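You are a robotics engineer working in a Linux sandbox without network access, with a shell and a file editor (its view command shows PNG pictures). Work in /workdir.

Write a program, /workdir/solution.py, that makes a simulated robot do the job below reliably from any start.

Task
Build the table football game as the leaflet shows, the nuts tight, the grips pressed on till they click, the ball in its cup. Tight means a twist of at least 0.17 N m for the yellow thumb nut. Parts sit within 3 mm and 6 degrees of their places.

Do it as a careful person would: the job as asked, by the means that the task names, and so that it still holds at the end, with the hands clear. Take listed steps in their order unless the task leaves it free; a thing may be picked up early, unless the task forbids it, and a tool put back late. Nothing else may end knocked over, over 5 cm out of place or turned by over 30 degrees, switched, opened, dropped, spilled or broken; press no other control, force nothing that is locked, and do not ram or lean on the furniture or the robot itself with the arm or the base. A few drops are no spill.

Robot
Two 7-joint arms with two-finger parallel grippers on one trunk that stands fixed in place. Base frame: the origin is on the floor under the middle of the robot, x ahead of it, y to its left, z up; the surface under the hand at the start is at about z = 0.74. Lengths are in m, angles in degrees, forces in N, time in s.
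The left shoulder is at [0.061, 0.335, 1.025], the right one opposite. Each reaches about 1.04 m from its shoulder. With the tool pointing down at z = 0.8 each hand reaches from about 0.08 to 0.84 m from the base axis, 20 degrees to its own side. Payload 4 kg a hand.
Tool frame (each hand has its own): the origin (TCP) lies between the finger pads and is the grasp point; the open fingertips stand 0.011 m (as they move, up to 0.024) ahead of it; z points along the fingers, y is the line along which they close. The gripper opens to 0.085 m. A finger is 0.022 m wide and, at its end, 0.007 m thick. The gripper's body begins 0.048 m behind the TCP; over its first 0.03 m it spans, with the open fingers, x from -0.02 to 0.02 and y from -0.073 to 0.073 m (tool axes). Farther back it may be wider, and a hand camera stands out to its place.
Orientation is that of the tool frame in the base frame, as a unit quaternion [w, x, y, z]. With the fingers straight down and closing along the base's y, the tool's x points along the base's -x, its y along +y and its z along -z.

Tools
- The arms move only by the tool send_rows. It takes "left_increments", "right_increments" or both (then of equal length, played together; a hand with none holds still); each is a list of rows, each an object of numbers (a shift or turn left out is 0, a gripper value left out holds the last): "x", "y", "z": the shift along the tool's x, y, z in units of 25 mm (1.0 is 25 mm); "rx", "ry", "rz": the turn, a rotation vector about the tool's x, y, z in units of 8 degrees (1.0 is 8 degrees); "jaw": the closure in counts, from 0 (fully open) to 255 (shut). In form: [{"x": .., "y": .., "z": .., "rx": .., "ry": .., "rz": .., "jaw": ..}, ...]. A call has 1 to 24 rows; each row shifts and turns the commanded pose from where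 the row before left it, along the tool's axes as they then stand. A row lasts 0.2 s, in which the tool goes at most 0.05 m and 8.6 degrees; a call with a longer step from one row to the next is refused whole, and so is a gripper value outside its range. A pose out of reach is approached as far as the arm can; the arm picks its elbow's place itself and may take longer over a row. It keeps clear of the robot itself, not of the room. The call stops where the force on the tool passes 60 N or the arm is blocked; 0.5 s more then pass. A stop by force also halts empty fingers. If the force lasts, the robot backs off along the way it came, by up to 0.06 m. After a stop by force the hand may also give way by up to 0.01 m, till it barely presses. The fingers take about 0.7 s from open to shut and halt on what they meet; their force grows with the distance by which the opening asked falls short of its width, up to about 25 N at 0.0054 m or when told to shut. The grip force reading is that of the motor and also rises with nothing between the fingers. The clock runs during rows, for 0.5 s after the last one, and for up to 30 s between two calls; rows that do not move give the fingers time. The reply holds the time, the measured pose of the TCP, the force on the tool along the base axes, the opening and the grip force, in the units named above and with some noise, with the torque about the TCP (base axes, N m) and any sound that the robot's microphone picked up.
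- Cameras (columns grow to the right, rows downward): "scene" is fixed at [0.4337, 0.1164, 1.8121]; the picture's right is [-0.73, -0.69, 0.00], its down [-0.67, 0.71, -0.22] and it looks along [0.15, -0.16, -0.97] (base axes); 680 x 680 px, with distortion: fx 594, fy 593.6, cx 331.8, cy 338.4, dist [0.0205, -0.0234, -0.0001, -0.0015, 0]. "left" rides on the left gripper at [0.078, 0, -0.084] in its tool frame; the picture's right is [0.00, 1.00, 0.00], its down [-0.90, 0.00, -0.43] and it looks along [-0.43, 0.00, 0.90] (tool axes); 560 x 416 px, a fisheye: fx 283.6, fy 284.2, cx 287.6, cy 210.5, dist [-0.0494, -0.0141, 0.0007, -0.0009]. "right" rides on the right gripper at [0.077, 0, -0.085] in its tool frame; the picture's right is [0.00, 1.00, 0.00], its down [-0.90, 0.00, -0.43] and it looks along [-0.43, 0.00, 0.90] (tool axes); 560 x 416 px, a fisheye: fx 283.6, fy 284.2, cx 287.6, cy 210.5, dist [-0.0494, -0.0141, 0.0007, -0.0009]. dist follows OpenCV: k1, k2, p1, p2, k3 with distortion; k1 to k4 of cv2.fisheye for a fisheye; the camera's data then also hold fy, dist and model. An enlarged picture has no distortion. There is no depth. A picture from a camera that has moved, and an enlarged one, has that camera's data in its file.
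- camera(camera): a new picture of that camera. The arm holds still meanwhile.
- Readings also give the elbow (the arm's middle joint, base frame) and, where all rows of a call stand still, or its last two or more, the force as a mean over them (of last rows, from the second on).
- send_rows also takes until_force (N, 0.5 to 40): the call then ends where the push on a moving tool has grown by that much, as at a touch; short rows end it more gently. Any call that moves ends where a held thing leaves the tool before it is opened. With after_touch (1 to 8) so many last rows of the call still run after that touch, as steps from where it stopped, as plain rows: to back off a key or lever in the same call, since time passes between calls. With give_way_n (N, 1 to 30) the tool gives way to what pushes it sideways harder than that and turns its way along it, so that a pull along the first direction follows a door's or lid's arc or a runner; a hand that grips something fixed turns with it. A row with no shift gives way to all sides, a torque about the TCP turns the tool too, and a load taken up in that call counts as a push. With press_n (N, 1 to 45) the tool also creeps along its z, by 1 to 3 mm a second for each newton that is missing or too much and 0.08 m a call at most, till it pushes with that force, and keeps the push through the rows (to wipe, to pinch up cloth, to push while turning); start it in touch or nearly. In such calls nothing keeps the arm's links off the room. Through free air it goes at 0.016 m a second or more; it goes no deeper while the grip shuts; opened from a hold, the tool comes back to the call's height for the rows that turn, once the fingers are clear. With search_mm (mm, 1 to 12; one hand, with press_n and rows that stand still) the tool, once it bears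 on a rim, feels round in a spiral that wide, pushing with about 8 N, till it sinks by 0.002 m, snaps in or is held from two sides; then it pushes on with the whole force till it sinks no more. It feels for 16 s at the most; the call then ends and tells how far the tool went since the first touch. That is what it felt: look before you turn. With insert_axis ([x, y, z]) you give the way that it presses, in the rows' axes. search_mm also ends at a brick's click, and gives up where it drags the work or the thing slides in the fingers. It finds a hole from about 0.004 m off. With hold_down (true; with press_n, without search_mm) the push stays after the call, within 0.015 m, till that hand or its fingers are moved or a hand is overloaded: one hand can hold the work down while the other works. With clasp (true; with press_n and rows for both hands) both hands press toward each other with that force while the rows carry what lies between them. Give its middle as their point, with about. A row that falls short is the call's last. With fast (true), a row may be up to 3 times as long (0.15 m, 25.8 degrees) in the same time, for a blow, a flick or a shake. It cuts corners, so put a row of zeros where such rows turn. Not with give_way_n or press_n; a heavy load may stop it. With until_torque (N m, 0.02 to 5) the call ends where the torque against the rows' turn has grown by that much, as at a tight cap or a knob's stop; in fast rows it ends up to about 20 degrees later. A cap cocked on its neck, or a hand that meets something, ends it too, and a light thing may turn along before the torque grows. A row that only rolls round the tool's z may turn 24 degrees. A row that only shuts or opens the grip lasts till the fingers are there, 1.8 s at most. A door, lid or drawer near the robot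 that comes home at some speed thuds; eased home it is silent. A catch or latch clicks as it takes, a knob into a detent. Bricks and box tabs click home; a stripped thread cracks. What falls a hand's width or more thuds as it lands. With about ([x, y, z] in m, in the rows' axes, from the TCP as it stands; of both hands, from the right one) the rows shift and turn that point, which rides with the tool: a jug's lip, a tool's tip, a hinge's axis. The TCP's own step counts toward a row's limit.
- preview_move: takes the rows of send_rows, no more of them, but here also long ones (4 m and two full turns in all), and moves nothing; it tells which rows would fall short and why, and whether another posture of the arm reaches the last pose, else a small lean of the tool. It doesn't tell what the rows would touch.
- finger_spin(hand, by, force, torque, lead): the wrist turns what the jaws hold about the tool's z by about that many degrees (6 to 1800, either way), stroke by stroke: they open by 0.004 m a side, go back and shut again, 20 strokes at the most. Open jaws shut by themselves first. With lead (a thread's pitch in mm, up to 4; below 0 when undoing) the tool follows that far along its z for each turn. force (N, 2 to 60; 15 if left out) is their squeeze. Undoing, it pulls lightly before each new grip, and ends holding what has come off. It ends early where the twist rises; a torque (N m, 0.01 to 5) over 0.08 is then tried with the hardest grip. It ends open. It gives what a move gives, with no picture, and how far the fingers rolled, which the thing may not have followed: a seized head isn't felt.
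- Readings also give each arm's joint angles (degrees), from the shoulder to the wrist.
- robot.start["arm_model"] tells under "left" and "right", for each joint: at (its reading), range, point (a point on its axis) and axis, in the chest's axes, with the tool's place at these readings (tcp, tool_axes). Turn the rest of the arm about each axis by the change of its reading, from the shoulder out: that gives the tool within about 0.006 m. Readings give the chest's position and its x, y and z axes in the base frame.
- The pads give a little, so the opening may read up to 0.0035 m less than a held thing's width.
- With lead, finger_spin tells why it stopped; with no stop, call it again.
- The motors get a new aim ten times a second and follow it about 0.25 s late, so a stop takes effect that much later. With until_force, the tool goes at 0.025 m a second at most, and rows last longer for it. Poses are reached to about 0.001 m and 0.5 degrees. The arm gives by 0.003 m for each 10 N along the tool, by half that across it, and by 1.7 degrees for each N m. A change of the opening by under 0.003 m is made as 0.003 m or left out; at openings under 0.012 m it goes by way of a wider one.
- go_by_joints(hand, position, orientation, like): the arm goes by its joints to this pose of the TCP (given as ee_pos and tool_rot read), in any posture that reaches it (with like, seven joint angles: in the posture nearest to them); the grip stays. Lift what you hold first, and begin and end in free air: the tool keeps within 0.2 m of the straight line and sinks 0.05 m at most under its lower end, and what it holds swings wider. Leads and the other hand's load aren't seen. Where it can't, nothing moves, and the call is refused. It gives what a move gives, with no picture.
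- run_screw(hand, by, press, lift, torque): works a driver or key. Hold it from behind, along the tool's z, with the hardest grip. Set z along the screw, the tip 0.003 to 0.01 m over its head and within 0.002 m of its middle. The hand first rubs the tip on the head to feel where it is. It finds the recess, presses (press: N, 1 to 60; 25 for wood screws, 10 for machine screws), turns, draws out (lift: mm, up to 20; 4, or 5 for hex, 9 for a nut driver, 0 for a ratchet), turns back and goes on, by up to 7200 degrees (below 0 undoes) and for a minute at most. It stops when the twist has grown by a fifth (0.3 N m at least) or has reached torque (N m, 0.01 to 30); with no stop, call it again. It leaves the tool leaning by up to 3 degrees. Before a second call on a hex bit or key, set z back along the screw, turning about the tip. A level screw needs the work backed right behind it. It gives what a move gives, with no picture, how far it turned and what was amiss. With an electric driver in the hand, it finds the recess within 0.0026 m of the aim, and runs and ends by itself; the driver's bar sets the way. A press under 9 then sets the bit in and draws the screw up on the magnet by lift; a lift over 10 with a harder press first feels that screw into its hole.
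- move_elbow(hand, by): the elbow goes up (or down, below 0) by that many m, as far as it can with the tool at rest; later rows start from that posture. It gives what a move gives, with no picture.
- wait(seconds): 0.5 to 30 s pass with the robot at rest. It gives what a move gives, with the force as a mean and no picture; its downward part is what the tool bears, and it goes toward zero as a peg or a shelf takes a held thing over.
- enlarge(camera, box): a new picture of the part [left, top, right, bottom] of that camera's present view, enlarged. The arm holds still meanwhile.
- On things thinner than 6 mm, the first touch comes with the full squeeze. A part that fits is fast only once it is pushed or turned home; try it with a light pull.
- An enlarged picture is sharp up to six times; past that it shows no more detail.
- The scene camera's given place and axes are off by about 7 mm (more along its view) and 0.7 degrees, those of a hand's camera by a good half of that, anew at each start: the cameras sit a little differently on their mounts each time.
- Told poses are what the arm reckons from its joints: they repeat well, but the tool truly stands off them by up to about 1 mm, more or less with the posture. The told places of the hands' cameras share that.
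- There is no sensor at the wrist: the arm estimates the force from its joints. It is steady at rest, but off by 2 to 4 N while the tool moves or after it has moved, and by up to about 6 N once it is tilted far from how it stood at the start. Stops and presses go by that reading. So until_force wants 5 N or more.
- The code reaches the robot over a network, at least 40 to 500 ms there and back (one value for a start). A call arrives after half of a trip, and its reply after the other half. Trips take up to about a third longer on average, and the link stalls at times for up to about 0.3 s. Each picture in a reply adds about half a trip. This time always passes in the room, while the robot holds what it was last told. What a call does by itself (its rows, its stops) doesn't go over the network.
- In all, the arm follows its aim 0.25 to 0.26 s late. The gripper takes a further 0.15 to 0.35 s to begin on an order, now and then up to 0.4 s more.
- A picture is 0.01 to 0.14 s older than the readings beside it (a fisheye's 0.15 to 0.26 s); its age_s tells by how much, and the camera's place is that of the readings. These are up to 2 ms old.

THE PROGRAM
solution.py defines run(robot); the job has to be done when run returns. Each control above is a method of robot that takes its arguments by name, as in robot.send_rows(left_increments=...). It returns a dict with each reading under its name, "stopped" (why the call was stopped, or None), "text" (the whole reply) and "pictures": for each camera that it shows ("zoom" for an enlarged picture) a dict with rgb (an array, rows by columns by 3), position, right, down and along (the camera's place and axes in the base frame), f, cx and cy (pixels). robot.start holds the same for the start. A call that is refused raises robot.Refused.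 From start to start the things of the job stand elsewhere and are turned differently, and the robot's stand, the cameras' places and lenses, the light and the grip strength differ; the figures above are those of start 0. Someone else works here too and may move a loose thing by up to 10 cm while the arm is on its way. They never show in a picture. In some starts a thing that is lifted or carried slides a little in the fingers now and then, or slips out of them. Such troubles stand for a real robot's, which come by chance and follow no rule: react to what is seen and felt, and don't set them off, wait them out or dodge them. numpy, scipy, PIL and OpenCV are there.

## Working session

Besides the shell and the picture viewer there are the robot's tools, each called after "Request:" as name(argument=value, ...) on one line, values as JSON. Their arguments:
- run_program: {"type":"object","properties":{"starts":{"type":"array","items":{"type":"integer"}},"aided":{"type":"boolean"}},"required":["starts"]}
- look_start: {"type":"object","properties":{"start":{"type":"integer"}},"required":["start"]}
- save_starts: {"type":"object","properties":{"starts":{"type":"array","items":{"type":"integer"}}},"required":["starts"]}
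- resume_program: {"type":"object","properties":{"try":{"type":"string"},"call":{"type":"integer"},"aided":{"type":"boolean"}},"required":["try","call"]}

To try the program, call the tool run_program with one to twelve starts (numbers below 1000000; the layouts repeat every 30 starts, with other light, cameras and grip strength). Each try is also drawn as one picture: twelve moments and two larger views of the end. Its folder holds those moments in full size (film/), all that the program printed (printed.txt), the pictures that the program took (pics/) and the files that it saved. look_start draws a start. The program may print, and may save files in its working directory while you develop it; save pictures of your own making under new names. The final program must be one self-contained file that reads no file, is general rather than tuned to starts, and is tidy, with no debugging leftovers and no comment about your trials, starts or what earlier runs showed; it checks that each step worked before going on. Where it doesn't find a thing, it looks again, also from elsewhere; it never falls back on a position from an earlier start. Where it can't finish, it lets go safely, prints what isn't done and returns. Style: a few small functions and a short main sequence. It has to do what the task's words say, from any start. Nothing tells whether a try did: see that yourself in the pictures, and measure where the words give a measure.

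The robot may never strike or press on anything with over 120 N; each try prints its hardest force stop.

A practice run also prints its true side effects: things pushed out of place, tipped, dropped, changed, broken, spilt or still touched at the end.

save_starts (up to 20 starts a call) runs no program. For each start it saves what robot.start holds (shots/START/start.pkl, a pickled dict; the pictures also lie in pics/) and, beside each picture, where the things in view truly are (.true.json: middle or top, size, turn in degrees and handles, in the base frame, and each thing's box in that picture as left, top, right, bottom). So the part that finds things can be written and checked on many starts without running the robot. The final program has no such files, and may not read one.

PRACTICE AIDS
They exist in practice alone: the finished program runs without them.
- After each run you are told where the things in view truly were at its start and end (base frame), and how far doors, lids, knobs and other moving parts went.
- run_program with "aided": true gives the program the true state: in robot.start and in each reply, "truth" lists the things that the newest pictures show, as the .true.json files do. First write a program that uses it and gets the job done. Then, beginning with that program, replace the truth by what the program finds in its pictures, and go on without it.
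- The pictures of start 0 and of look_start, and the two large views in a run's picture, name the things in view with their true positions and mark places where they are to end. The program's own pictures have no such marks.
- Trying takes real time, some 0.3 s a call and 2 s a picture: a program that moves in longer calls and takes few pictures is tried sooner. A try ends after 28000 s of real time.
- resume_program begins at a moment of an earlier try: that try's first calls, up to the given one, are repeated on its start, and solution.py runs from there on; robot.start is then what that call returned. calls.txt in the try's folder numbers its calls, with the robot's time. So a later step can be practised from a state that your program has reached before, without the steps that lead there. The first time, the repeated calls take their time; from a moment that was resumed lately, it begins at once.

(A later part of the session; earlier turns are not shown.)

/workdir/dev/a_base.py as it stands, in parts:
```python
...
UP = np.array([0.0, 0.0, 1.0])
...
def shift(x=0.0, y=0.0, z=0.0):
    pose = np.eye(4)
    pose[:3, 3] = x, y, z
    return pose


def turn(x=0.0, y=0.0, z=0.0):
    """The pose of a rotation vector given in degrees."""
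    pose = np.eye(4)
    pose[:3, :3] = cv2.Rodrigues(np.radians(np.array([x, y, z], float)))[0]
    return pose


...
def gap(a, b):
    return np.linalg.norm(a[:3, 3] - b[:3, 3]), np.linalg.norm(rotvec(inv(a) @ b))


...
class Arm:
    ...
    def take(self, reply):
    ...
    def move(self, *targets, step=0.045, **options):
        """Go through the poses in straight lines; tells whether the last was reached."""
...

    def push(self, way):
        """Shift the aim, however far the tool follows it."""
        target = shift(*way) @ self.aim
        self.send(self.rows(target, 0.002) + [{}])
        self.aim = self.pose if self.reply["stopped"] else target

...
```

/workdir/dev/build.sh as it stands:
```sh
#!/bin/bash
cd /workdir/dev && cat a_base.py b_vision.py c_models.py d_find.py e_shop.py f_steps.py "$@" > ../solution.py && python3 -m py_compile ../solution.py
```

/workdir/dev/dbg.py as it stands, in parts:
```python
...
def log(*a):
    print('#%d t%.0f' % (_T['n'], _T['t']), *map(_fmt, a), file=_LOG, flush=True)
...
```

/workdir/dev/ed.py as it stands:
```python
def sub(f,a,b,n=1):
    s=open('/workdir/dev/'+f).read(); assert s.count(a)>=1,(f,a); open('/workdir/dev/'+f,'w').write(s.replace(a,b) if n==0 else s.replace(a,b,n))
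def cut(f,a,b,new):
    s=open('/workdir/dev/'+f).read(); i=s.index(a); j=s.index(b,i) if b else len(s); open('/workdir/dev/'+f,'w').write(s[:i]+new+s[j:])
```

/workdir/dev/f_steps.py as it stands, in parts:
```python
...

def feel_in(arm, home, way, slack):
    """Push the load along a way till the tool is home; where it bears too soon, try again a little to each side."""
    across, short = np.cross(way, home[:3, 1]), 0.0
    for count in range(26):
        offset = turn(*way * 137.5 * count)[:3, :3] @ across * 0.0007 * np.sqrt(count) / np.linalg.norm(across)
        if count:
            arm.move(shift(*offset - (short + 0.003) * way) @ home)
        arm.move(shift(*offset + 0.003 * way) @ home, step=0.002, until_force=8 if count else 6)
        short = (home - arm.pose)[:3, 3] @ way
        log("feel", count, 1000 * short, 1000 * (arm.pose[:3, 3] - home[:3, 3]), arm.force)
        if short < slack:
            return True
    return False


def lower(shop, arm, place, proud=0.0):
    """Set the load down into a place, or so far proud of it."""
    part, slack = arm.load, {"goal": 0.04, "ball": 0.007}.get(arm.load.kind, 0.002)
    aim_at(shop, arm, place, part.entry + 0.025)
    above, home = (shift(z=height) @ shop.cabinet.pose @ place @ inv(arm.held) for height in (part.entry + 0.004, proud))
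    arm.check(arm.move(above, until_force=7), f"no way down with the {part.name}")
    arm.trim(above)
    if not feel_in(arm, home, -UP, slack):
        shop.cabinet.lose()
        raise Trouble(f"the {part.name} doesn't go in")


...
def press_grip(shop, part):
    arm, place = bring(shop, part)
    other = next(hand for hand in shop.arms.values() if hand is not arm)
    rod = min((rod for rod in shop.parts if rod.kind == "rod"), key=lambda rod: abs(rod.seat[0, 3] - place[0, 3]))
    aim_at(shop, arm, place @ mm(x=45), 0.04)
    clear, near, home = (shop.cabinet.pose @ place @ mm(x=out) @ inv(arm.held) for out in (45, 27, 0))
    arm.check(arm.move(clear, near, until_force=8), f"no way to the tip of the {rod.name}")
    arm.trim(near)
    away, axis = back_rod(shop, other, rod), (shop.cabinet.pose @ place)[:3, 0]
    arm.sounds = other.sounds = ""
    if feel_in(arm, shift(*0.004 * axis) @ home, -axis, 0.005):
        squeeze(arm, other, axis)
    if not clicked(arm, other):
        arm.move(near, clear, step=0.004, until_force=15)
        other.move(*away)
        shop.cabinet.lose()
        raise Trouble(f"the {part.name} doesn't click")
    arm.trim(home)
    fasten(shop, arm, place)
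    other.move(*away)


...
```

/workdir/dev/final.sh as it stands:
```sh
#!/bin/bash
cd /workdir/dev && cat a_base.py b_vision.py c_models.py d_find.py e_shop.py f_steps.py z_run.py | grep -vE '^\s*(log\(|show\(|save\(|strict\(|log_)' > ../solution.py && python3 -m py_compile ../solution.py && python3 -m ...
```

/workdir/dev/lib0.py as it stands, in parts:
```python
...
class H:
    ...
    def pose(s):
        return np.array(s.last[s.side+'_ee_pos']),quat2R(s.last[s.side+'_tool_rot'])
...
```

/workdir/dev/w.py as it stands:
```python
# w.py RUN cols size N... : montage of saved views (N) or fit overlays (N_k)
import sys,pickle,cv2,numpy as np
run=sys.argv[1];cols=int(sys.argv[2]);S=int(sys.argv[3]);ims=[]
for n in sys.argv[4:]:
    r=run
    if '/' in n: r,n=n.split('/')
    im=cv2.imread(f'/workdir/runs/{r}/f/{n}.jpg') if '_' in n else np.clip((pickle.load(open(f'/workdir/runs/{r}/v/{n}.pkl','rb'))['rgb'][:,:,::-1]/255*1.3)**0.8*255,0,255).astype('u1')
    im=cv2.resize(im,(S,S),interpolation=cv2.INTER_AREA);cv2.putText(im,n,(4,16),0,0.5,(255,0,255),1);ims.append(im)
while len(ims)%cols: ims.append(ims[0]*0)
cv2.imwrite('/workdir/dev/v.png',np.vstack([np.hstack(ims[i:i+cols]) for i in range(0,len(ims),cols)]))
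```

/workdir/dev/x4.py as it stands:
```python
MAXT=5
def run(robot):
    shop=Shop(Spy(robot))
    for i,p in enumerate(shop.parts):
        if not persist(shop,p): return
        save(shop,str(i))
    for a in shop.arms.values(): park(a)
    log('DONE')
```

```bash
cd /workdir/runs; grep -v review 029_start109/log.txt | sed -n '/#5[0-9] /,/#130 /p' | cut -c1-230 | head -24; cd ../dev; python3 w.py 029_start109 4 450 55 60 $(ls ../runs/029_start109/v | sed 's/.pkl//' | sort -n | awk '$1>62' | sed -n '9,10p')
```

```text
#53 t130 inspect red goal 0.5211 0.1313 [567.3 -286.8 740.0 y6.9] (0.0003476,0.1158)
#58 t140 grasp red goal 0.074 74
#60 t142 hold red goal 0.5825 0.9092 0.925 [-0.83 -0.28 -0.  ] [-0.38 -0.3  -0.45] -0.7803 TRUE [ 0.16 -2.26  0.37] {'yaw': 7.0, 'tilt': 0} [0. 0. 0.]
#62 t148 set down r [556.9 -331.2 778.1 y6.9 s0.4] off [0. 0. 0.] F [ 0.6 -0.6  0.4] T [0.25, 0.28, 0.15] o 0.074 40 J [-12  46 -18  95  20  42  -9] stopped in row 3 (right hand): the force on the tool changed by as much as was as
#62 t148 TROUBLE something is in the way of the red goal
#66 t157 set down r [555.9 -288.1 778.4 y6.9 s0.1] off [0. 0. 0.] F [0.4 0.1 1.6] T [0.11, 0.09, -0.01] o 0.074 39.6 J [ -7  46 -18  95  19  42 -14] stopped in row 3 (right hand): the force on the tool changed by as much as was as
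#95 t206 locate red goal (0.6899,[567.0 -288.4 740.0 y5.0]) (0.457,[566.9 -288.5 792.0 y5.1]) (0.3827,[567.0 -288.3 740.0 y-174.8]) tilted (0,None)
#95 t206 route red goal right 0.05231 74 [555.6 -289.4 768.9 y5.0] [556.5 -331.0 768.9 y5.0] True
#100 t224 inspect red goal 0.4958 0.1309 [566.6 -288.4 740.0 y4.8] (0.0003731,0.1916)
#104 t233 grasp red goal 0.074 74
#106 t235 hold red goal 0.9551 0.9904 0.9958 [ 0.21 -0.1  -0.  ] [ 0.54 -0.24 -0.35] -0.4555 TRUE [ 1.09 -1.92 -0.46] {'yaw': 5.0, 'tilt': 0} [-0.42 -0.14 -0.  ]
#108 t241 set down r [556.7 -330.9 770.2 y4.7 s0.2] off [0. 0. 0.] F [ 1.  -0.6  0.6] T [-0.07, 0.31, 0.11] o 0.074 39.2 J [ -9  46 -14  95  15  40  -8] stopped in row 3 (right hand): the force on the tool changed by as much as wa
#110 t244 route thumb nut right 0.03913 24 [486.6 -176.3 768.4 y44.4] [454.0 -306.0 768.4 y14.4] True
#113 t253 inspect thumb nut 0.3623 0 [486.1 -177.0 740.0 y44.4] (0.0008449,5.603e-06)
#115 t255 inspect thumb nut 0.4412 0 [486.1 -177.0 740.0 y44.4] (0.0008328,9.116e-06)
#118 t263 grasp thumb nut 0.0244 24
#120 t265 hold thumb nut 0.6097 0.9451 0.9506 [-0.81 -0.   -0.  ] [-0.72 -0.15 -1.28] 2.681 no truth [-0.21 -0.24 -0.  ]
#122 t272 set down r [455.1 -306.0 768.2 y14.4 s0.3] off [0. 0. 0.] F [1.2 0.4 1. ] T [-0.25, 0.31, 0.1] o 0.0244 40.2 J [ -6  39 -14 116  19  28  -7] stopped in row 3 (right hand): the force on the tool changed by as much as was 
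#124 t274 route top rail left 0.1533 14 [535.1 -123.1 766.3 y-88.5] [554.0 458.0 766.3 y60.0] True
#128 t286 inspect top rail 0.4409 0 [532.8 -63.3 740.0 y-88.5] (0.0007438,0.01756)
#132 t294 grasp top rail 0.014 14
#134 t296 hold top rail 0.5796 0.8309 0.8341 [0.25 0.39 0.  ] [-0.56  0.43  3.06] 2.749 TRUE [-0.1   0.78 -0.77] {'yaw': -89.0, 'tilt': 0} [0. 0. 0.]
#137 t308 set down l [555.7 458.0 766.3 y59.7 s0.3] off [0. 0. 0.] F [1.  0.1 0.4] T [0.09, 0.07, -0.18] o 0.014 39.9 J [-12  47   5  92  -5  41 -41] stopped in row 3 (left hand): the force on the tool changed by as much as was as
#139 t310 route top rail left 0.09058 14 [476.5 141.6 766.3 y-89.4] [662.0 442.0 766.3 y30.0] TrueTraceback (most recent call last):
  File "/workdir/dev/w.py", line 7, in <module>
    im=cv2.imread(f'/workdir/runs/{r}/f/{n}.jpg') if '_' in n else np.clip((pickle.load(open(f'/workdir/runs/{r}/v/{n}.pkl','rb'))['rgb'][:,:,::-1]/255*1.3)**0.8*255,0,255).astype('u1')
                                                                                        ~~~~^^^^^^^^^^^^^^^^^^^^^^^^^^^^^^^^^^^^^
FileNotFoundError: [Errno 2] No such file or directory: '/workdir/runs/029_start109/v/55.pkl'
```

View /workdir/dev/v.png

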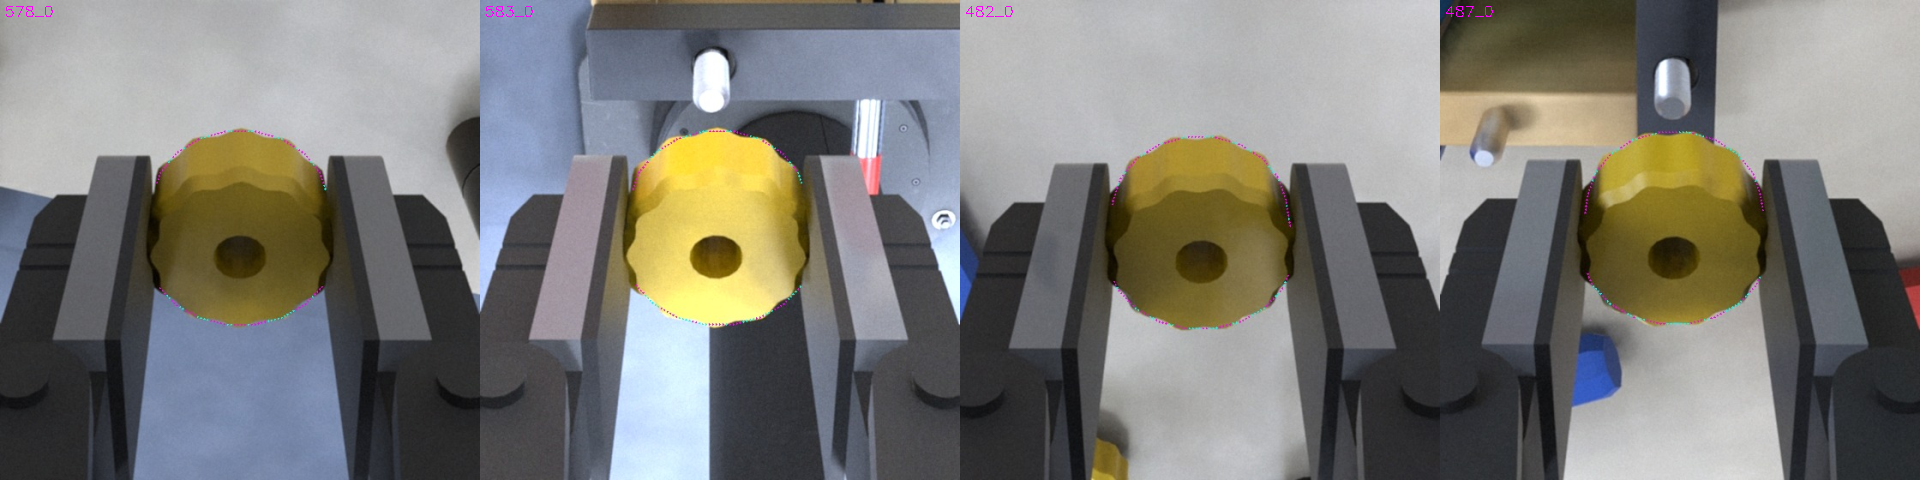

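```bash
cd /workdir/dev; python3 - <<'E'
from ed import *
cut('f_steps.py','def feel_in(arm, home, way, slack):','def lower(','''def feel_in(arm, start, home, slack, backing=None):
    """Push the load from a start till the tool is home; where it bears too soon, try again a little to each side."""
    way = (home - start)[:3, 3] / gap(start, home)[0]
    across = np.cross(way, home[:3, 1])
    for count in range(26):
        offset = turn(*way * 137.5 * count)[:3, :3] @ across * 0.0007 * np.sqrt(count) / np.linalg.norm(across)
        if count:
            arm.move(shift(*offset) @ start)
        if count and backing:
            backing.regain(arm.reply)
        arm.move(shift(*offset + 0.003 * way) @ home, step=0.002, until_force=8 if count else 6)
        short = (home - arm.pose)[:3, 3] @ way
        log("feel", count, 1000 * short, 1000 * (arm.pose[:3, 3] - home[:3, 3]), arm.force, backing.pose if backing else "")
        if short < slack:
            return True
    return False


''')
sub('f_steps.py','feel_in(arm, home, -UP, slack)','feel_in(arm, above, home, slack)')
sub('f_steps.py','feel_in(arm, shift(*0.004 * axis) @ home, -axis, 0.005)','feel_in(arm, near, shift(*0.004 * axis) @ home, 0.005, other)')
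sub('a_base.py','''    def push(self, way):''','''    def regain(self, reply):
        """Go back to the aim after giving way to the other hand, whose reply tells how far."""
        target = self.aim
        self.take(reply)
        self.aim = self.pose
        self.move(target)

    def push(self, way):''')
E
grep -n "def feel_in" -A22 f_steps.py | tail -8; cat ed.py
```

```text
161-    return False
162-
163-
164-def lower(shop, arm, place, proud=0.0):
165-    """Set the load down into a place, or so far proud of it."""
166-    part, slack = arm.load, {"goal": 0.04, "ball": 0.007}.get(arm.load.kind, 0.002)
167-    aim_at(shop, arm, place, part.entry + 0.025)
168-    above, home = (shift(z=height) @ shop.cabinet.pose @ place @ inv(arm.held) for height in (part.entry + 0.004, proud))
def sub(f,a,b,n=1):
    s=open('/workdir/dev/'+f).read(); assert s.count(a)>=1,(f,a); open('/workdir/dev/'+f,'w').write(s.replace(a,b) if n==0 else s.replace(a,b,n))
def cut(f,a,b,new):
    s=open('/workdir/dev/'+f).read(); i=s.index(a); j=s.index(b,i) if b else len(s); open('/workdir/dev/'+f,'w').write(s[:i]+new+s[j:])
```

```bash
cd /workdir/dev; ./build.sh dbg.py x4.py; python3 -m pyflakes ../solution.py | head
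```

```text
python3.13: No module named pyflakes
```

Request:
run_program(starts=[120,121,122,123,125,127,128,129,131,132,134,135])

```text
start 120: the program ran to its end; ended at 2189 s after 766 calls; force stops 0; side effects: none; picture: runs/030_start120/film.png
truly, at the start (base frame, m): football cabinet middle [0.683, -0.043, 0.784], turned -88.0 degrees; red defence rod middle [0.664, 0.234, 0.783], turned -90.0 degrees; blue attack rod middle [0.686, 0.194, 0.783], turned 90.0 degrees; red attack rod middle [0.664, 0.326, 0.783], turned -90.0 degrees; blue defence rod middle [0.686, 0.286, 0.783], turned 90.0 degrees; red goal middle [0.89, -0.215, 0.766], turned 156.0 degrees; red score bar middle [0.501, -0.505, 0.757], turned -135.0 degrees; top rail middle [0.464, -0.018, 0.746], turned 95.0 degrees; blue goal middle [0.547, -0.306, 0.766], turned 161.0 degrees; blue score bar middle [0.463, -0.246, 0.757], turned -31.0 degrees; top rail middle [0.533, -0.057, 0.746], turned -92.0 degrees; small ball middle [0.573, 0.26, 0.795], turned -90.0 degrees; red rod grip middle [0.788, -0.299, 0.749], turned -80.0 degrees; blue rod grip middle [0.712, -0.348, 0.749], turned 60.0 degrees; red rod grip middle [0.622, -0.451, 0.749], turned -70.0 degrees; blue rod grip middle [0.529, -0.41, 0.749], turned 81.0 degrees
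truly, at the end (base frame, m): football cabinet middle [0.498, -0.057, 0.784], turned -91.0 degrees; red defence rod middle [0.503, 0.042, 0.786], turned -91.0 degrees; blue attack rod middle [0.526, -0.025, 0.786], turned 89.0 degrees; red attack rod middle [0.5, -0.09, 0.786], turned -91.0 degrees; blue defence rod middle [0.522, -0.156, 0.786], turned 89.0 degrees; red goal middle [0.515, 0.1, 0.778], turned 89.0 degrees; red score bar middle [0.515, 0.088, 0.821], turned -91.0 degrees; top rail middle [0.426, -0.057, 0.81], turned 89.0 degrees; blue goal middle [0.51, -0.214, 0.778], turned -91.0 degrees; blue score bar middle [0.509, -0.203, 0.821], turned -91.0 degrees; top rail middle [0.598, -0.058, 0.81], turned -91.0 degrees; small ball middle [0.405, -0.056, 0.795], turned -91.0 degrees; red rod grip middle [0.374, -0.089, 0.798], turned -91.0 degrees; blue rod grip middle [0.648, -0.158, 0.798], turned 89.0 degrees; red rod grip middle [0.377, 0.044, 0.798], turned -91.0 degrees; blue rod grip middle [0.652, -0.027, 0.798], turned 89.0 degrees
thumb nut: the thumb nut slipped out of the fingers

start 121: the program ran to its end; ended at 2314 s after 791 calls; force stops 0; side effects: none; picture: runs/030_start121/film.png
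truly, at the start (base frame, m): football cabinet middle [0.728, 0.076, 0.784], turned -100.0 degrees; red defence rod middle [0.663, 0.334, 0.783], turned -90.0 degrees; blue attack rod middle [0.686, 0.294, 0.783], turned 90.0 degrees; red attack rod middle [0.663, 0.426, 0.783], turned -90.0 degrees; blue defence rod middle [0.686, 0.386, 0.783], turned 90.0 degrees; red goal middle [0.901, -0.2, 0.766], turned -154.0 degrees; red score bar middle [0.516, -0.206, 0.757], turned 28.0 degrees; top rail middle [0.467, 0.06, 0.746], turned -90.0 degrees; blue goal middle [0.642, -0.462, 0.766], turned -104.0 degrees; blue score bar middle [0.555, -0.065, 0.757], turned -178.0 degrees; top rail middle [0.431, 0.071, 0.746], turned -91.0 degrees; small ball middle [0.573, 0.36, 0.795], turned -90.0 degrees; red rod grip middle [0.787, -0.248, 0.749], turned -99.0 degrees; blue rod grip middle [0.684, -0.26, 0.749], turned 109.0 degrees; red rod grip middle [0.674, -0.342, 0.749], turned -81.0 degrees; blue rod grip middle [0.527, -0.332, 0.749], turned 74.0 degrees
truly, at the end (base frame, m): football cabinet middle [0.499, -0.053, 0.784], turned -91.0 degrees; red defence rod middle [0.502, 0.046, 0.786], turned -90.0 degrees; blue attack rod middle [0.526, -0.021, 0.786], turned 90.0 degrees; red attack rod middle [0.502, -0.086, 0.786], turned -90.0 degrees; blue defence rod middle [0.526, -0.151, 0.786], turned 90.0 degrees; red goal middle [0.515, 0.104, 0.778], turned 89.0 degrees; red score bar middle [0.515, 0.093, 0.821], turned -91.0 degrees; top rail middle [0.428, -0.053, 0.81], turned -90.0 degrees; blue goal middle [0.513, -0.211, 0.778], turned -90.0 degrees; blue score bar middle [0.513, -0.198, 0.821], turned 90.0 degrees; top rail middle [0.601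, -0.053, 0.81], turned -90.0 degrees; small ball middle [0.407, -0.052, 0.795], turned -91.0 degrees; red rod grip middle [0.376, -0.085, 0.798], turned -90.0 degrees; blue rod grip middle [0.652, -0.153, 0.798], turned 90.0 degrees; red rod grip middle [0.376, 0.047, 0.798], turned -90.0 degrees; blue rod grip middle [0.652, -0.021, 0.798], turned 90.0 degrees
blue goal: the fingers missed the blue goal

start 122: the program ran to its end; ended at 2369 s after 781 calls; force stops 0; side effects: none; picture: runs/030_start122/film.png
truly, at the start (base frame, m): football cabinet middle [0.694, 0.065, 0.784], turned -87.0 degrees; red defence rod middle [0.663, 0.334, 0.783], turned -90.0 degrees; blue attack rod middle [0.686, 0.294, 0.783], turned 90.0 degrees; red attack rod middle [0.663, 0.426, 0.783], turned -90.0 degrees; blue defence rod middle [0.686, 0.386, 0.783], turned 90.0 degrees; red goal middle [0.724, -0.374, 0.766], turned 37.0 degrees; red score bar middle [0.476, -0.192, 0.757], turned 175.0 degrees; top rail middle [0.464, 0.062, 0.746], turned -90.0 degrees; blue goal middle [0.575, -0.392, 0.766], turned -127.0 degrees; blue score bar middle [0.552, -0.202, 0.757], turned -25.0 degrees; top rail middle [0.526, 0.084, 0.746], turned -98.0 degrees; small ball middle [0.573, 0.36, 0.795], turned -90.0 degrees; red rod grip middle [0.721, -0.295, 0.749], turned -90.0 degrees; blue rod grip middle [0.65, -0.187, 0.749], turned 91.0 degrees; red rod grip middle [0.598, -0.302, 0.749], turned -104.0 degrees; blue rod grip middle [0.496, -0.305, 0.749], turned 121.0 degrees
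truly, at the end (base frame, m): football cabinet middle [0.496, -0.055, 0.784], turned -90.0 degrees; red defence rod middle [0.501, 0.044, 0.786], turned -90.0 degrees; blue attack rod middle [0.525, -0.022, 0.786], turned 90.0 degrees; red attack rod middle [0.5, -0.088, 0.786], turned -90.0 degrees; blue defence rod middle [0.522, -0.154, 0.786], turned 90.0 degrees; red goal middle [0.512, 0.102, 0.778], turned 90.0 degrees; red score bar middle [0.511, 0.091, 0.821], turned 90.0 degrees; top rail middle [0.425, -0.055, 0.81], turned -90.0 degrees; blue goal middle [0.51, -0.212, 0.778], turned -90.0 degrees; blue score bar middle [0.509, -0.201, 0.821], turned -91.0 degrees; top rail middle [0.597, -0.056, 0.81], turned -90.0 degrees; small ball middle [0.404, -0.054, 0.795], turned -90.0 degrees; red rod grip middle [0.373, -0.087, 0.798], turned -90.0 degrees; blue rod grip middle [0.648, -0.154, 0.798], turned 90.0 degrees; red rod grip middle [0.374, 0.045, 0.798], turned -90.0 degrees; blue rod grip middle [0.651, -0.023, 0.798], turned 90.0 degrees

start 123: the program ran to its end; ended at 2282 s after 796 calls; force stops 0; side effects: none; picture: runs/030_start123/film.png
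truly, at the start (base frame, m): football cabinet middle [0.683, 0.045, 0.784], turned -92.0 degrees; red defence rod middle [0.663, 0.334, 0.783], turned -90.0 degrees; blue attack rod middle [0.686, 0.294, 0.783], turned 90.0 degrees; red attack rod middle [0.663, 0.426, 0.783], turned -90.0 degrees; blue defence rod middle [0.686, 0.386, 0.783], turned 90.0 degrees; red goal middle [0.696, -0.204, 0.766], turned 0.0 degrees; red score bar middle [0.498, -0.176, 0.757], turned -7.0 degrees; top rail middle [0.465, 0.091, 0.746], turned -89.0 degrees; blue goal middle [0.662, -0.405, 0.766], turned -134.0 degrees; blue score bar middle [0.54, -0.19, 0.757], turned 0.0 degrees; top rail middle [0.516, 0.133, 0.746], turned -83.0 degrees; small ball middle [0.573, 0.36, 0.795], turned -90.0 degrees; red rod grip middle [0.762, -0.257, 0.749], turned -62.0 degrees; blue rod grip middle [0.629, -0.325, 0.749], turned 108.0 degrees; red rod grip middle [0.549, -0.334, 0.749], turned -91.0 degrees; blue rod grip middle [0.48, -0.33, 0.749], turned 120.0 degrees
truly, at the end (base frame, m): football cabinet middle [0.5, -0.054, 0.784], turned -91.0 degrees; red defence rod middle [0.506, 0.045, 0.786], turned -91.0 degrees; blue attack rod middle [0.527, -0.021, 0.786], turned 89.0 degrees; red attack rod middle [0.502, -0.087, 0.786], turned -91.0 degrees; blue defence rod middle [0.525, -0.154, 0.786], turned 89.0 degrees; red goal middle [0.518, 0.103, 0.778], turned 89.0 degrees; red score bar middle [0.518, 0.092, 0.821], turned -91.0 degrees; top rail middle [0.428, -0.053, 0.81], turned -91.0 degrees; blue goal middle [0.511, -0.212, 0.778], turned -91.0 degrees; blue score bar middle [0.512, -0.2, 0.821], turned -91.0 degrees; top rail middle [0.6, -0.056, 0.81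], turned -91.0 degrees; small ball middle [0.407, -0.052, 0.795], turned -91.0 degrees; red rod grip middle [0.376, -0.085, 0.798], turned -91.0 degrees; blue rod grip middle [0.651, -0.155, 0.798], turned 89.0 degrees; red rod grip middle [0.38, 0.047, 0.798], turned -91.0 degrees; blue rod grip middle [0.653, -0.024, 0.798], turned 89.0 degrees

start 125: the program ran to its end; ended at 2277 s after 819 calls; force stops 0; side effects: none; picture: runs/030_start125/film.png
truly, at the start (base frame, m): football cabinet middle [0.71, 0.066, 0.784], turned -89.0 degrees; red defence rod middle [0.664, 0.334, 0.783], turned -90.0 degrees; blue attack rod middle [0.686, 0.294, 0.783], turned 90.0 degrees; red attack rod middle [0.664, 0.426, 0.783], turned -90.0 degrees; blue defence rod middle [0.686, 0.386, 0.783], turned 90.0 degrees; red goal middle [0.651, -0.177, 0.766], turned 123.0 degrees; red score bar middle [0.55, -0.468, 0.757], turned -74.0 degrees; top rail middle [0.479, 0.033, 0.746], turned -90.0 degrees; blue goal middle [0.84, -0.167, 0.766], turned 92.0 degrees; blue score bar middle [0.585, -0.248, 0.757], turned 86.0 degrees; top rail middle [0.561, 0.063, 0.746], turned -89.0 degrees; small ball middle [0.573, 0.36, 0.795], turned -90.0 degrees; red rod grip middle [0.796, -0.232, 0.749], turned -75.0 degrees; blue rod grip middle [0.742, -0.296, 0.749], turned 112.0 degrees; red rod grip middle [0.671, -0.31, 0.749], turned -69.0 degrees; blue rod grip middle [0.464, -0.314, 0.749], turned 62.0 degrees
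truly, at the end (base frame, m): football cabinet middle [0.497, -0.053, 0.784], turned -90.0 degrees; red defence rod middle [0.499, 0.045, 0.786], turned -90.0 degrees; blue attack rod middle [0.525, -0.021, 0.786], turned 90.0 degrees; red attack rod middle [0.499, -0.086, 0.786], turned -90.0 degrees; blue defence rod middle [0.524, -0.152, 0.786], turned 90.0 degrees; red goal middle [0.512, 0.104, 0.778], turned 90.0 degrees; red score bar middle [0.513, 0.092, 0.821], turned -90.0 degrees; top rail middle [0.427, -0.054, 0.81], turned -90.0 degrees; blue goal middle [0.511, -0.211, 0.778], turned -90.0 degrees; blue score bar middle [0.512, -0.2, 0.821], turned 90.0 degrees; top rail middle [0.598, -0.053, 0.81], turned -90.0 degrees; small ball middle [0.405, -0.052, 0.795], turned -91.0 degrees; red rod grip middle [0.372, 0.045, 0.798], turned -90.0 degrees; blue rod grip middle [0.65, -0.152, 0.798], turned 90.0 degrees; red rod grip middle [0.373, -0.086, 0.798], turned -90.0 degrees; blue rod grip middle [0.651, -0.021, 0.798], turned 90.0 degrees
red goal: the fingers missed the thumb nut
blue goal: the blue goal slipped out of the fingers

start 127: the program ran to its end; ended at 2313 s after 841 calls; force stops 0; side effects: none; picture: runs/030_start127/film.png
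truly, at the start (base frame, m): football cabinet middle [0.723, 0.069, 0.784], turned -100.0 degrees; red defence rod middle [0.663, 0.334, 0.783], turned -90.0 degrees; blue attack rod middle [0.686, 0.294, 0.783], turned 90.0 degrees; red attack rod middle [0.663, 0.426, 0.783], turned -90.0 degrees; blue defence rod middle [0.686, 0.386, 0.783], turned 90.0 degrees; red goal middle [0.718, -0.386, 0.766], turned -46.0 degrees; red score bar middle [0.495, -0.196, 0.757], turned 6.0 degrees; top rail middle [0.466, 0.062, 0.746], turned 87.0 degrees; blue goal middle [0.587, -0.461, 0.766], turned 24.0 degrees; blue score bar middle [0.535, -0.143, 0.757], turned 4.0 degrees; top rail middle [0.528, 0.113, 0.746], turned -93.0 degrees; small ball middle [0.573, 0.36, 0.795], turned -90.0 degrees; red rod grip middle [0.788, -0.286, 0.749], turned -109.0 degrees; blue rod grip middle [0.658, -0.289, 0.749], turned 71.0 degrees; red rod grip middle [0.565, -0.304, 0.749], turned -104.0 degrees; blue rod grip middle [0.469, -0.305, 0.749], turned 81.0 degrees
truly, at the end (base frame, m): football cabinet middle [0.498, -0.057, 0.784], turned -91.0 degrees; red defence rod middle [0.504, 0.042, 0.786], turned -91.0 degrees; blue attack rod middle [0.525, -0.025, 0.786], turned 89.0 degrees; red attack rod middle [0.501, -0.09, 0.786], turned -90.0 degrees; blue defence rod middle [0.523, -0.156, 0.786], turned 89.0 degrees; red goal middle [0.515, 0.1, 0.778], turned 89.0 degrees; red score bar middle [0.515, 0.089, 0.821], turned -91.0 degrees; top rail middle [0.427, -0.057, 0.81], turned 89.0 degrees; blue goal middle [0.511, -0.215, 0.778], turned -91.0 degrees; blue score bar middle [0.511, -0.204, 0.821], turned -91.0 degrees; top rail middle [0.599, -0.058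, 0.81], turned 89.0 degrees; small ball middle [0.406, -0.056, 0.795], turned -90.0 degrees; red rod grip middle [0.375, -0.089, 0.798], turned -90.0 degrees; blue rod grip middle [0.65, -0.158, 0.798], turned 89.0 degrees; red rod grip middle [0.377, 0.043, 0.798], turned -91.0 degrees; blue rod grip middle [0.652, -0.027, 0.798], turned 89.0 degrees
red goal: the fingers missed the thumb nut
blue goal: the blue goal has slid in the fingers

start 128: the program ran to its end; ended at 3155 s after 1220 calls; force stops 0; side effects: none; picture: runs/030_start128/film.png
truly, at the start (base frame, m): football cabinet middle [0.715, 0.151, 0.784], turned -68.0 degrees; red defence rod middle [0.663, 0.434, 0.783], turned -90.0 degrees; blue attack rod middle [0.686, 0.394, 0.783], turned 90.0 degrees; red attack rod middle [0.663, 0.526, 0.783], turned -90.0 degrees; blue defence rod middle [0.686, 0.486, 0.783], turned 90.0 degrees; red goal middle [0.593, -0.119, 0.766], turned 159.0 degrees; red score bar middle [0.651, -0.407, 0.757], turned 31.0 degrees; top rail middle [0.462, 0.202, 0.746], turned 89.0 degrees; blue goal middle [0.848, -0.181, 0.766], turned 149.0 degrees; blue score bar middle [0.819, -0.309, 0.757], turned 71.0 degrees; top rail middle [0.517, 0.179, 0.746], turned -91.0 degrees; small ball middle [0.573, 0.46, 0.795], turned -90.0 degrees; red rod grip middle [0.726, -0.111, 0.749], turned -127.0 degrees; blue rod grip middle [0.733, -0.192, 0.749], turned 103.0 degrees; red rod grip middle [0.474, -0.142, 0.749], turned -118.0 degrees; blue rod grip middle [0.545, -0.22, 0.749], turned 119.0 degrees
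truly, at the end (base frame, m): football cabinet middle [0.5, -0.055, 0.784], turned -89.0 degrees; red defence rod middle [0.499, 0.044, 0.786], turned -88.0 degrees; blue attack rod middle [0.525, -0.021, 0.786], turned 91.0 degrees; red attack rod middle [0.502, -0.088, 0.786], turned -89.0 degrees; blue defence rod middle [0.529, -0.153, 0.786], turned 92.0 degrees; red goal middle [0.51, 0.103, 0.778], turned 92.0 degrees; red score bar middle [0.511, 0.091, 0.821], turned 92.0 degrees; top rail middle [0.429, -0.057, 0.81], turned 91.0 degrees; blue goal middle [0.519, -0.212, 0.778], turned -88.0 degrees; blue score bar middle [0.911, -0.296, 0.758], turned 59.0 degrees; top rail middle [0.601, -0.052, 0.81], turned -88.0 degrees; small ball middle [0.573, 0.46, 0.795], turned -90.0 degrees; red rod grip middle [0.375, -0.091, 0.798], turned -89.0 degrees; blue rod grip middle [0.655, -0.149, 0.798], turned 92.0 degrees; red rod grip middle [0.373, 0.04, 0.798], turned -88.0 degrees; blue rod grip middle [0.652, -0.018, 0.798], turned 91.0 degrees
red goal: the thumb nut slipped out of the fingers
blue score bar: the blue score bar has slid in the fingers
blue score bar: no way down to the blue score bar (stopped in row 2 (right hand): the force on the tool changed by as much as was asked)
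blue score bar: no way down to the blue score bar (stopped in row 2 (right hand): the force on the tool changed by as much as was asked)
blue score bar: no way is found to move the blue score bar
blue score bar: no way is found to move the blue score bar

start 129: the program ran to its end; ended at 2171 s after 782 calls; force stops 0; side effects: none; picture: runs/030_start129/film.png
truly, at the start (base frame, m): football cabinet middle [0.718, 0.027, 0.784], turned 83.0 degrees; red defence rod middle [0.663, 0.284, 0.783], turned -90.0 degrees; blue attack rod middle [0.686, 0.244, 0.783], turned 90.0 degrees; red attack rod middle [0.663, 0.376, 0.783], turned -90.0 degrees; blue defence rod middle [0.686, 0.336, 0.783], turned 90.0 degrees; red goal middle [0.568, -0.246, 0.766], turned 99.0 degrees; red score bar middle [0.477, -0.23, 0.757], turned -22.0 degrees; top rail middle [0.452, 0.021, 0.746], turned 88.0 degrees; blue goal middle [0.772, -0.241, 0.766], turned 163.0 degrees; blue score bar middle [0.505, -0.491, 0.757], turned 99.0 degrees; top rail middle [0.508, 0.0, 0.746], turned -89.0 degrees; small ball middle [0.573, 0.31, 0.795], turned -90.0 degrees; red rod grip middle [0.716, -0.347, 0.749], turned -97.0 degrees; blue rod grip middle [0.664, -0.247, 0.749], turned 83.0 degrees; red rod grip middle [0.629, -0.34, 0.749], turned -64.0 degrees; blue rod grip middle [0.477, -0.327, 0.749], turned 72.0 degrees
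truly, at the end (base frame, m): football cabinet middle [0.527, -0.057, 0.784], turned 89.0 degrees; red defence rod middle [0.526, -0.154, 0.786], turned 89.0 degrees; blue attack rod middle [0.502, -0.089, 0.786], turned -91.0 degrees; red attack rod middle [0.528, -0.024, 0.786], turned 89.0 degrees; blue defence rod middle [0.505, 0.041, 0.786], turned -91.0 degrees; red goal middle [0.51, -0.214, 0.778], turned -91.0 degrees; red score bar middle [0.51, -0.202, 0.821], turned -91.0 degrees; top rail middle [0.427, -0.056, 0.81], turned 89.0 degrees; blue goal middle [0.516, 0.101, 0.778], turned 89.0 degrees; blue score bar middle [0.515, 0.09, 0.821], turned 89.0 degrees; top rail middle [0.598, -0.058, 0.81], turned -91.0 degrees; small ball middle [0.621, -0.059, 0.795], turned -91.0 degrees; red rod grip middle [0.652, -0.158, 0.798], turned 89.0 degrees; blue rod grip middle [0.378, 0.044, 0.798], turned -91.0 degrees; red rod grip middle [0.655, -0.026, 0.798], turned 89.0 degrees; blue rod grip middle [0.375, -0.087, 0.798], turned -91.0 degrees

start 131: the program ran to its end; ended at 2483 s after 935 calls; force stops 0; side effects: none; picture: runs/030_start131/film.png
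truly, at the start (base frame, m): football cabinet middle [0.706, 0.058, 0.784], turned -92.0 degrees; red defence rod middle [0.663, 0.334, 0.783], turned -90.0 degrees; blue attack rod middle [0.686, 0.294, 0.783], turned 90.0 degrees; red attack rod middle [0.663, 0.426, 0.783], turned -90.0 degrees; blue defence rod middle [0.686, 0.386, 0.783], turned 90.0 degrees; red goal middle [0.561, -0.234, 0.766], turned 111.0 degrees; red score bar middle [0.796, -0.167, 0.757], turned -84.0 degrees; top rail middle [0.47, 0.149, 0.746], turned 90.0 degrees; blue goal middle [0.876, -0.351, 0.766], turned -85.0 degrees; blue score bar middle [0.46, -0.1, 0.757], turned 172.0 degrees; top rail middle [0.521, 0.013, 0.746], turned -96.0 degrees; small ball middle [0.573, 0.36, 0.795], turned -90.0 degrees; red rod grip middle [0.711, -0.32, 0.749], turned -72.0 degrees; blue rod grip middle [0.661, -0.183, 0.749], turned 117.0 degrees; red rod grip middle [0.459, -0.211, 0.749], turned -81.0 degrees; blue rod grip middle [0.589, -0.331, 0.749], turned 81.0 degrees
truly, at the end (base frame, m): football cabinet middle [0.5, -0.055, 0.784], turned -91.0 degrees; red defence rod middle [0.503, 0.044, 0.786], turned -91.0 degrees; blue attack rod middle [0.527, -0.023, 0.786], turned 89.0 degrees; red attack rod middle [0.501, -0.087, 0.786], turned -91.0 degrees; blue defence rod middle [0.525, -0.154, 0.786], turned 89.0 degrees; red goal middle [0.517, 0.103, 0.778], turned 89.0 degrees; red score bar middle [0.516, 0.091, 0.821], turned -91.0 degrees; top rail middle [0.429, -0.054, 0.81], turned 89.0 degrees; blue goal middle [0.513, -0.212, 0.778], turned -90.0 degrees; blue score bar middle [0.511, -0.296, 0.747], turned 3.0 degrees; top rail middle [0.6, -0.055, 0.81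], turned -91.0 degrees; small ball middle [0.573, 0.36, 0.795], turned -90.0 degrees; red rod grip middle [0.375, -0.086, 0.798], turned -91.0 degrees; blue rod grip middle [0.651, -0.155, 0.798], turned 89.0 degrees; red rod grip middle [0.377, 0.045, 0.798], turned -91.0 degrees; blue rod grip middle [0.653, -0.024, 0.798], turned 89.0 degrees
red goal: the red goal slipped out of the fingers
blue score bar: the blue score bar slipped out of the fingers
blue score bar: no way down to the blue score bar (stopped in row 3 (right hand): the force on the tool changed by as much as was asked)
blue score bar: no way down to the blue score bar (stopped in row 3 (right hand): the force on the tool changed by as much as was asked)
blue score bar: no way down to the blue score bar (stopped in row 3 (right hand): the force on the tool changed by as much as was asked)
blue score bar: no way down to the blue score bar (stopped in row 3 (right hand): the force on the tool changed by as much as was asked)

start 132: the program ran to its end; ended at 2319 s after 814 calls; force stops 0; side effects: none; picture: runs/030_start132/film.png
truly, at the start (base frame, m): football cabinet middle [0.717, 0.118, 0.784], turned -86.0 degrees; red defence rod middle [0.714, 0.384, 0.783], turned -90.0 degrees; blue attack rod middle [0.736, 0.344, 0.783], turned 90.0 degrees; red attack rod middle [0.714, 0.476, 0.783], turned -90.0 degrees; blue defence rod middle [0.736, 0.436, 0.783], turned 90.0 degrees; red goal middle [0.716, -0.129, 0.766], turned 90.0 degrees; red score bar middle [0.51, -0.135, 0.757], turned 3.0 degrees; top rail middle [0.506, 0.092, 0.746], turned -84.0 degrees; blue goal middle [0.854, -0.188, 0.766], turned 84.0 degrees; blue score bar middle [0.557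, -0.115, 0.757], turned 176.0 degrees; top rail middle [0.567, 0.123, 0.746], turned -88.0 degrees; small ball middle [0.623, 0.41, 0.795], turned -90.0 degrees; red rod grip middle [0.727, -0.195, 0.749], turned -69.0 degrees; blue rod grip middle [0.717, -0.256, 0.749], turned 110.0 degrees; red rod grip middle [0.634, -0.238, 0.749], turned -120.0 degrees; blue rod grip middle [0.56, -0.268, 0.749], turned 85.0 degrees
truly, at the end (base frame, m): football cabinet middle [0.529, -0.052, 0.784], turned -90.0 degrees; red defence rod middle [0.531, 0.046, 0.786], turned -90.0 degrees; blue attack rod middle [0.556, -0.02, 0.786], turned 90.0 degrees; red attack rod middle [0.531, -0.086, 0.786], turned -90.0 degrees; blue defence rod middle [0.556, -0.15, 0.786], turned 90.0 degrees; red goal middle [0.543, 0.105, 0.778], turned 91.0 degrees; red score bar middle [0.543, 0.094, 0.821], turned -90.0 degrees; top rail middle [0.458, -0.053, 0.81], turned -90.0 degrees; blue goal middle [0.545, -0.21, 0.778], turned -89.0 degrees; blue score bar middle [0.545, -0.199, 0.821], turned 90.0 degrees; top rail middle [0.63, -0.053, 0.81], turned -89.0 degrees; small ball middle [0.437, -0.054, 0.795], turned -90.0 degrees; red rod grip middle [0.404, -0.086, 0.798], turned -90.0 degrees; blue rod grip middle [0.682, -0.151, 0.798], turned 90.0 degrees; red rod grip middle [0.404, 0.045, 0.798], turned -90.0 degrees; blue rod grip middle [0.683, -0.019, 0.798], turned 90.0 degrees

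start 134: the program ran to its end; ended at 2228 s after 820 calls; force stops 0; side effects: none; picture: runs/030_start134/film.png
truly, at the start (base frame, m): football cabinet middle [0.691, 0.052, 0.784], turned -91.0 degrees; red defence rod middle [0.663, 0.334, 0.783], turned -90.0 degrees; blue attack rod middle [0.686, 0.294, 0.783], turned 90.0 degrees; red attack rod middle [0.663, 0.426, 0.783], turned -90.0 degrees; blue defence rod middle [0.686, 0.386, 0.783], turned 90.0 degrees; red goal middle [0.61, -0.22, 0.766], turned -36.0 degrees; red score bar middle [0.632, -0.462, 0.757], turned 5.0 degrees; top rail middle [0.46, 0.073, 0.746], turned -93.0 degrees; blue goal middle [0.766, -0.188, 0.766], turned -70.0 degrees; blue score bar middle [0.531, -0.169, 0.757], turned 2.0 degrees; top rail middle [0.555, 0.059, 0.746], turned -89.0 degrees; small ball middle [0.573, 0.36, 0.795], turned -90.0 degrees; red rod grip middle [0.708, -0.308, 0.749], turned -86.0 degrees; blue rod grip middle [0.634, -0.321, 0.749], turned 88.0 degrees; red rod grip middle [0.55, -0.31, 0.749], turned -96.0 degrees; blue rod grip middle [0.552, -0.364, 0.749], turned 118.0 degrees
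truly, at the end (base frame, m): football cabinet middle [0.5, -0.054, 0.784], turned -91.0 degrees; red defence rod middle [0.505, 0.044, 0.786], turned -91.0 degrees; blue attack rod middle [0.528, -0.022, 0.786], turned 89.0 degrees; red attack rod middle [0.502, -0.087, 0.786], turned -91.0 degrees; blue defence rod middle [0.525, -0.154, 0.786], turned 89.0 degrees; red goal middle [0.518, 0.103, 0.778], turned 89.0 degrees; red score bar middle [0.517, 0.092, 0.821], turned 89.0 degrees; top rail middle [0.429, -0.053, 0.81], turned -91.0 degrees; blue goal middle [0.513, -0.211, 0.778], turned -91.0 degrees; blue score bar middle [0.513, -0.2, 0.821], turned -91.0 degrees; top rail middle [0.601, -0.056, 0.81], turned -91.0 degrees; small ball middle [0.407, -0.054, 0.795], turned -91.0 degrees; red rod grip middle [0.376, -0.086, 0.798], turned -91.0 degrees; blue rod grip middle [0.652, -0.155, 0.798], turned 89.0 degrees; red rod grip middle [0.379, 0.047, 0.798], turned -91.0 degrees; blue rod grip middle [0.655, -0.024, 0.798], turned 89.0 degrees
blue goal: the blue goal slipped out of the fingers

start 135: the program ran to its end; ended at 2196 s after 788 calls; force stops 0; side effects: none; picture: runs/030_start135/film.png
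truly, at the start (base frame, m): football cabinet middle [0.733, 0.076, 0.784], turned -100.0 degrees; red defence rod middle [0.663, 0.334, 0.783], turned -90.0 degrees; blue attack rod middle [0.686, 0.294, 0.783], turned 90.0 degrees; red attack rod middle [0.663, 0.426, 0.783], turned -90.0 degrees; blue defence rod middle [0.686, 0.386, 0.783], turned 90.0 degrees; red goal middle [0.711, -0.224, 0.766], turned -12.0 degrees; red score bar middle [0.473, -0.191, 0.757], turned -22.0 degrees; top rail middle [0.451, 0.076, 0.746], turned -87.0 degrees; blue goal middle [0.674, -0.381, 0.766], turned -3.0 degrees; blue score bar middle [0.543, -0.199, 0.757], turned 7.0 degrees; top rail middle [0.566, 0.052, 0.746], turned 91.0 degrees; small ball middle [0.573, 0.36, 0.795], turned -90.0 degrees; red rod grip middle [0.605, -0.222, 0.749], turned -98.0 degrees; blue rod grip middle [0.682, -0.302, 0.749], turned 107.0 degrees; red rod grip middle [0.561, -0.319, 0.749], turned -115.0 degrees; blue rod grip middle [0.488, -0.33, 0.749], turned 93.0 degrees
truly, at the end (base frame, m): football cabinet middle [0.5, -0.055, 0.784], turned -90.0 degrees; red defence rod middle [0.504, 0.043, 0.786], turned -90.0 degrees; blue attack rod middle [0.528, -0.023, 0.786], turned 90.0 degrees; red attack rod middle [0.504, -0.089, 0.786], turned -90.0 degrees; blue defence rod middle [0.528, -0.153, 0.786], turned 90.0 degrees; red goal middle [0.516, 0.102, 0.778], turned 90.0 degrees; red score bar middle [0.516, 0.091, 0.821], turned -91.0 degrees; top rail middle [0.429, -0.055, 0.81], turned -90.0 degrees; blue goal middle [0.514, -0.213, 0.778], turned -91.0 degrees; blue score bar middle [0.514, -0.201, 0.821], turned -90.0 degrees; top rail middle [0.6, -0.056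, 0.81], turned 89.0 degrees; small ball middle [0.408, -0.055, 0.795], turned -91.0 degrees; red rod grip middle [0.377, -0.088, 0.798], turned -90.0 degrees; blue rod grip middle [0.654, -0.155, 0.798], turned 90.0 degrees; red rod grip middle [0.378, 0.044, 0.798], turned -90.0 degrees; blue rod grip middle [0.654, -0.024, 0.798], turned 90.0 degrees
```

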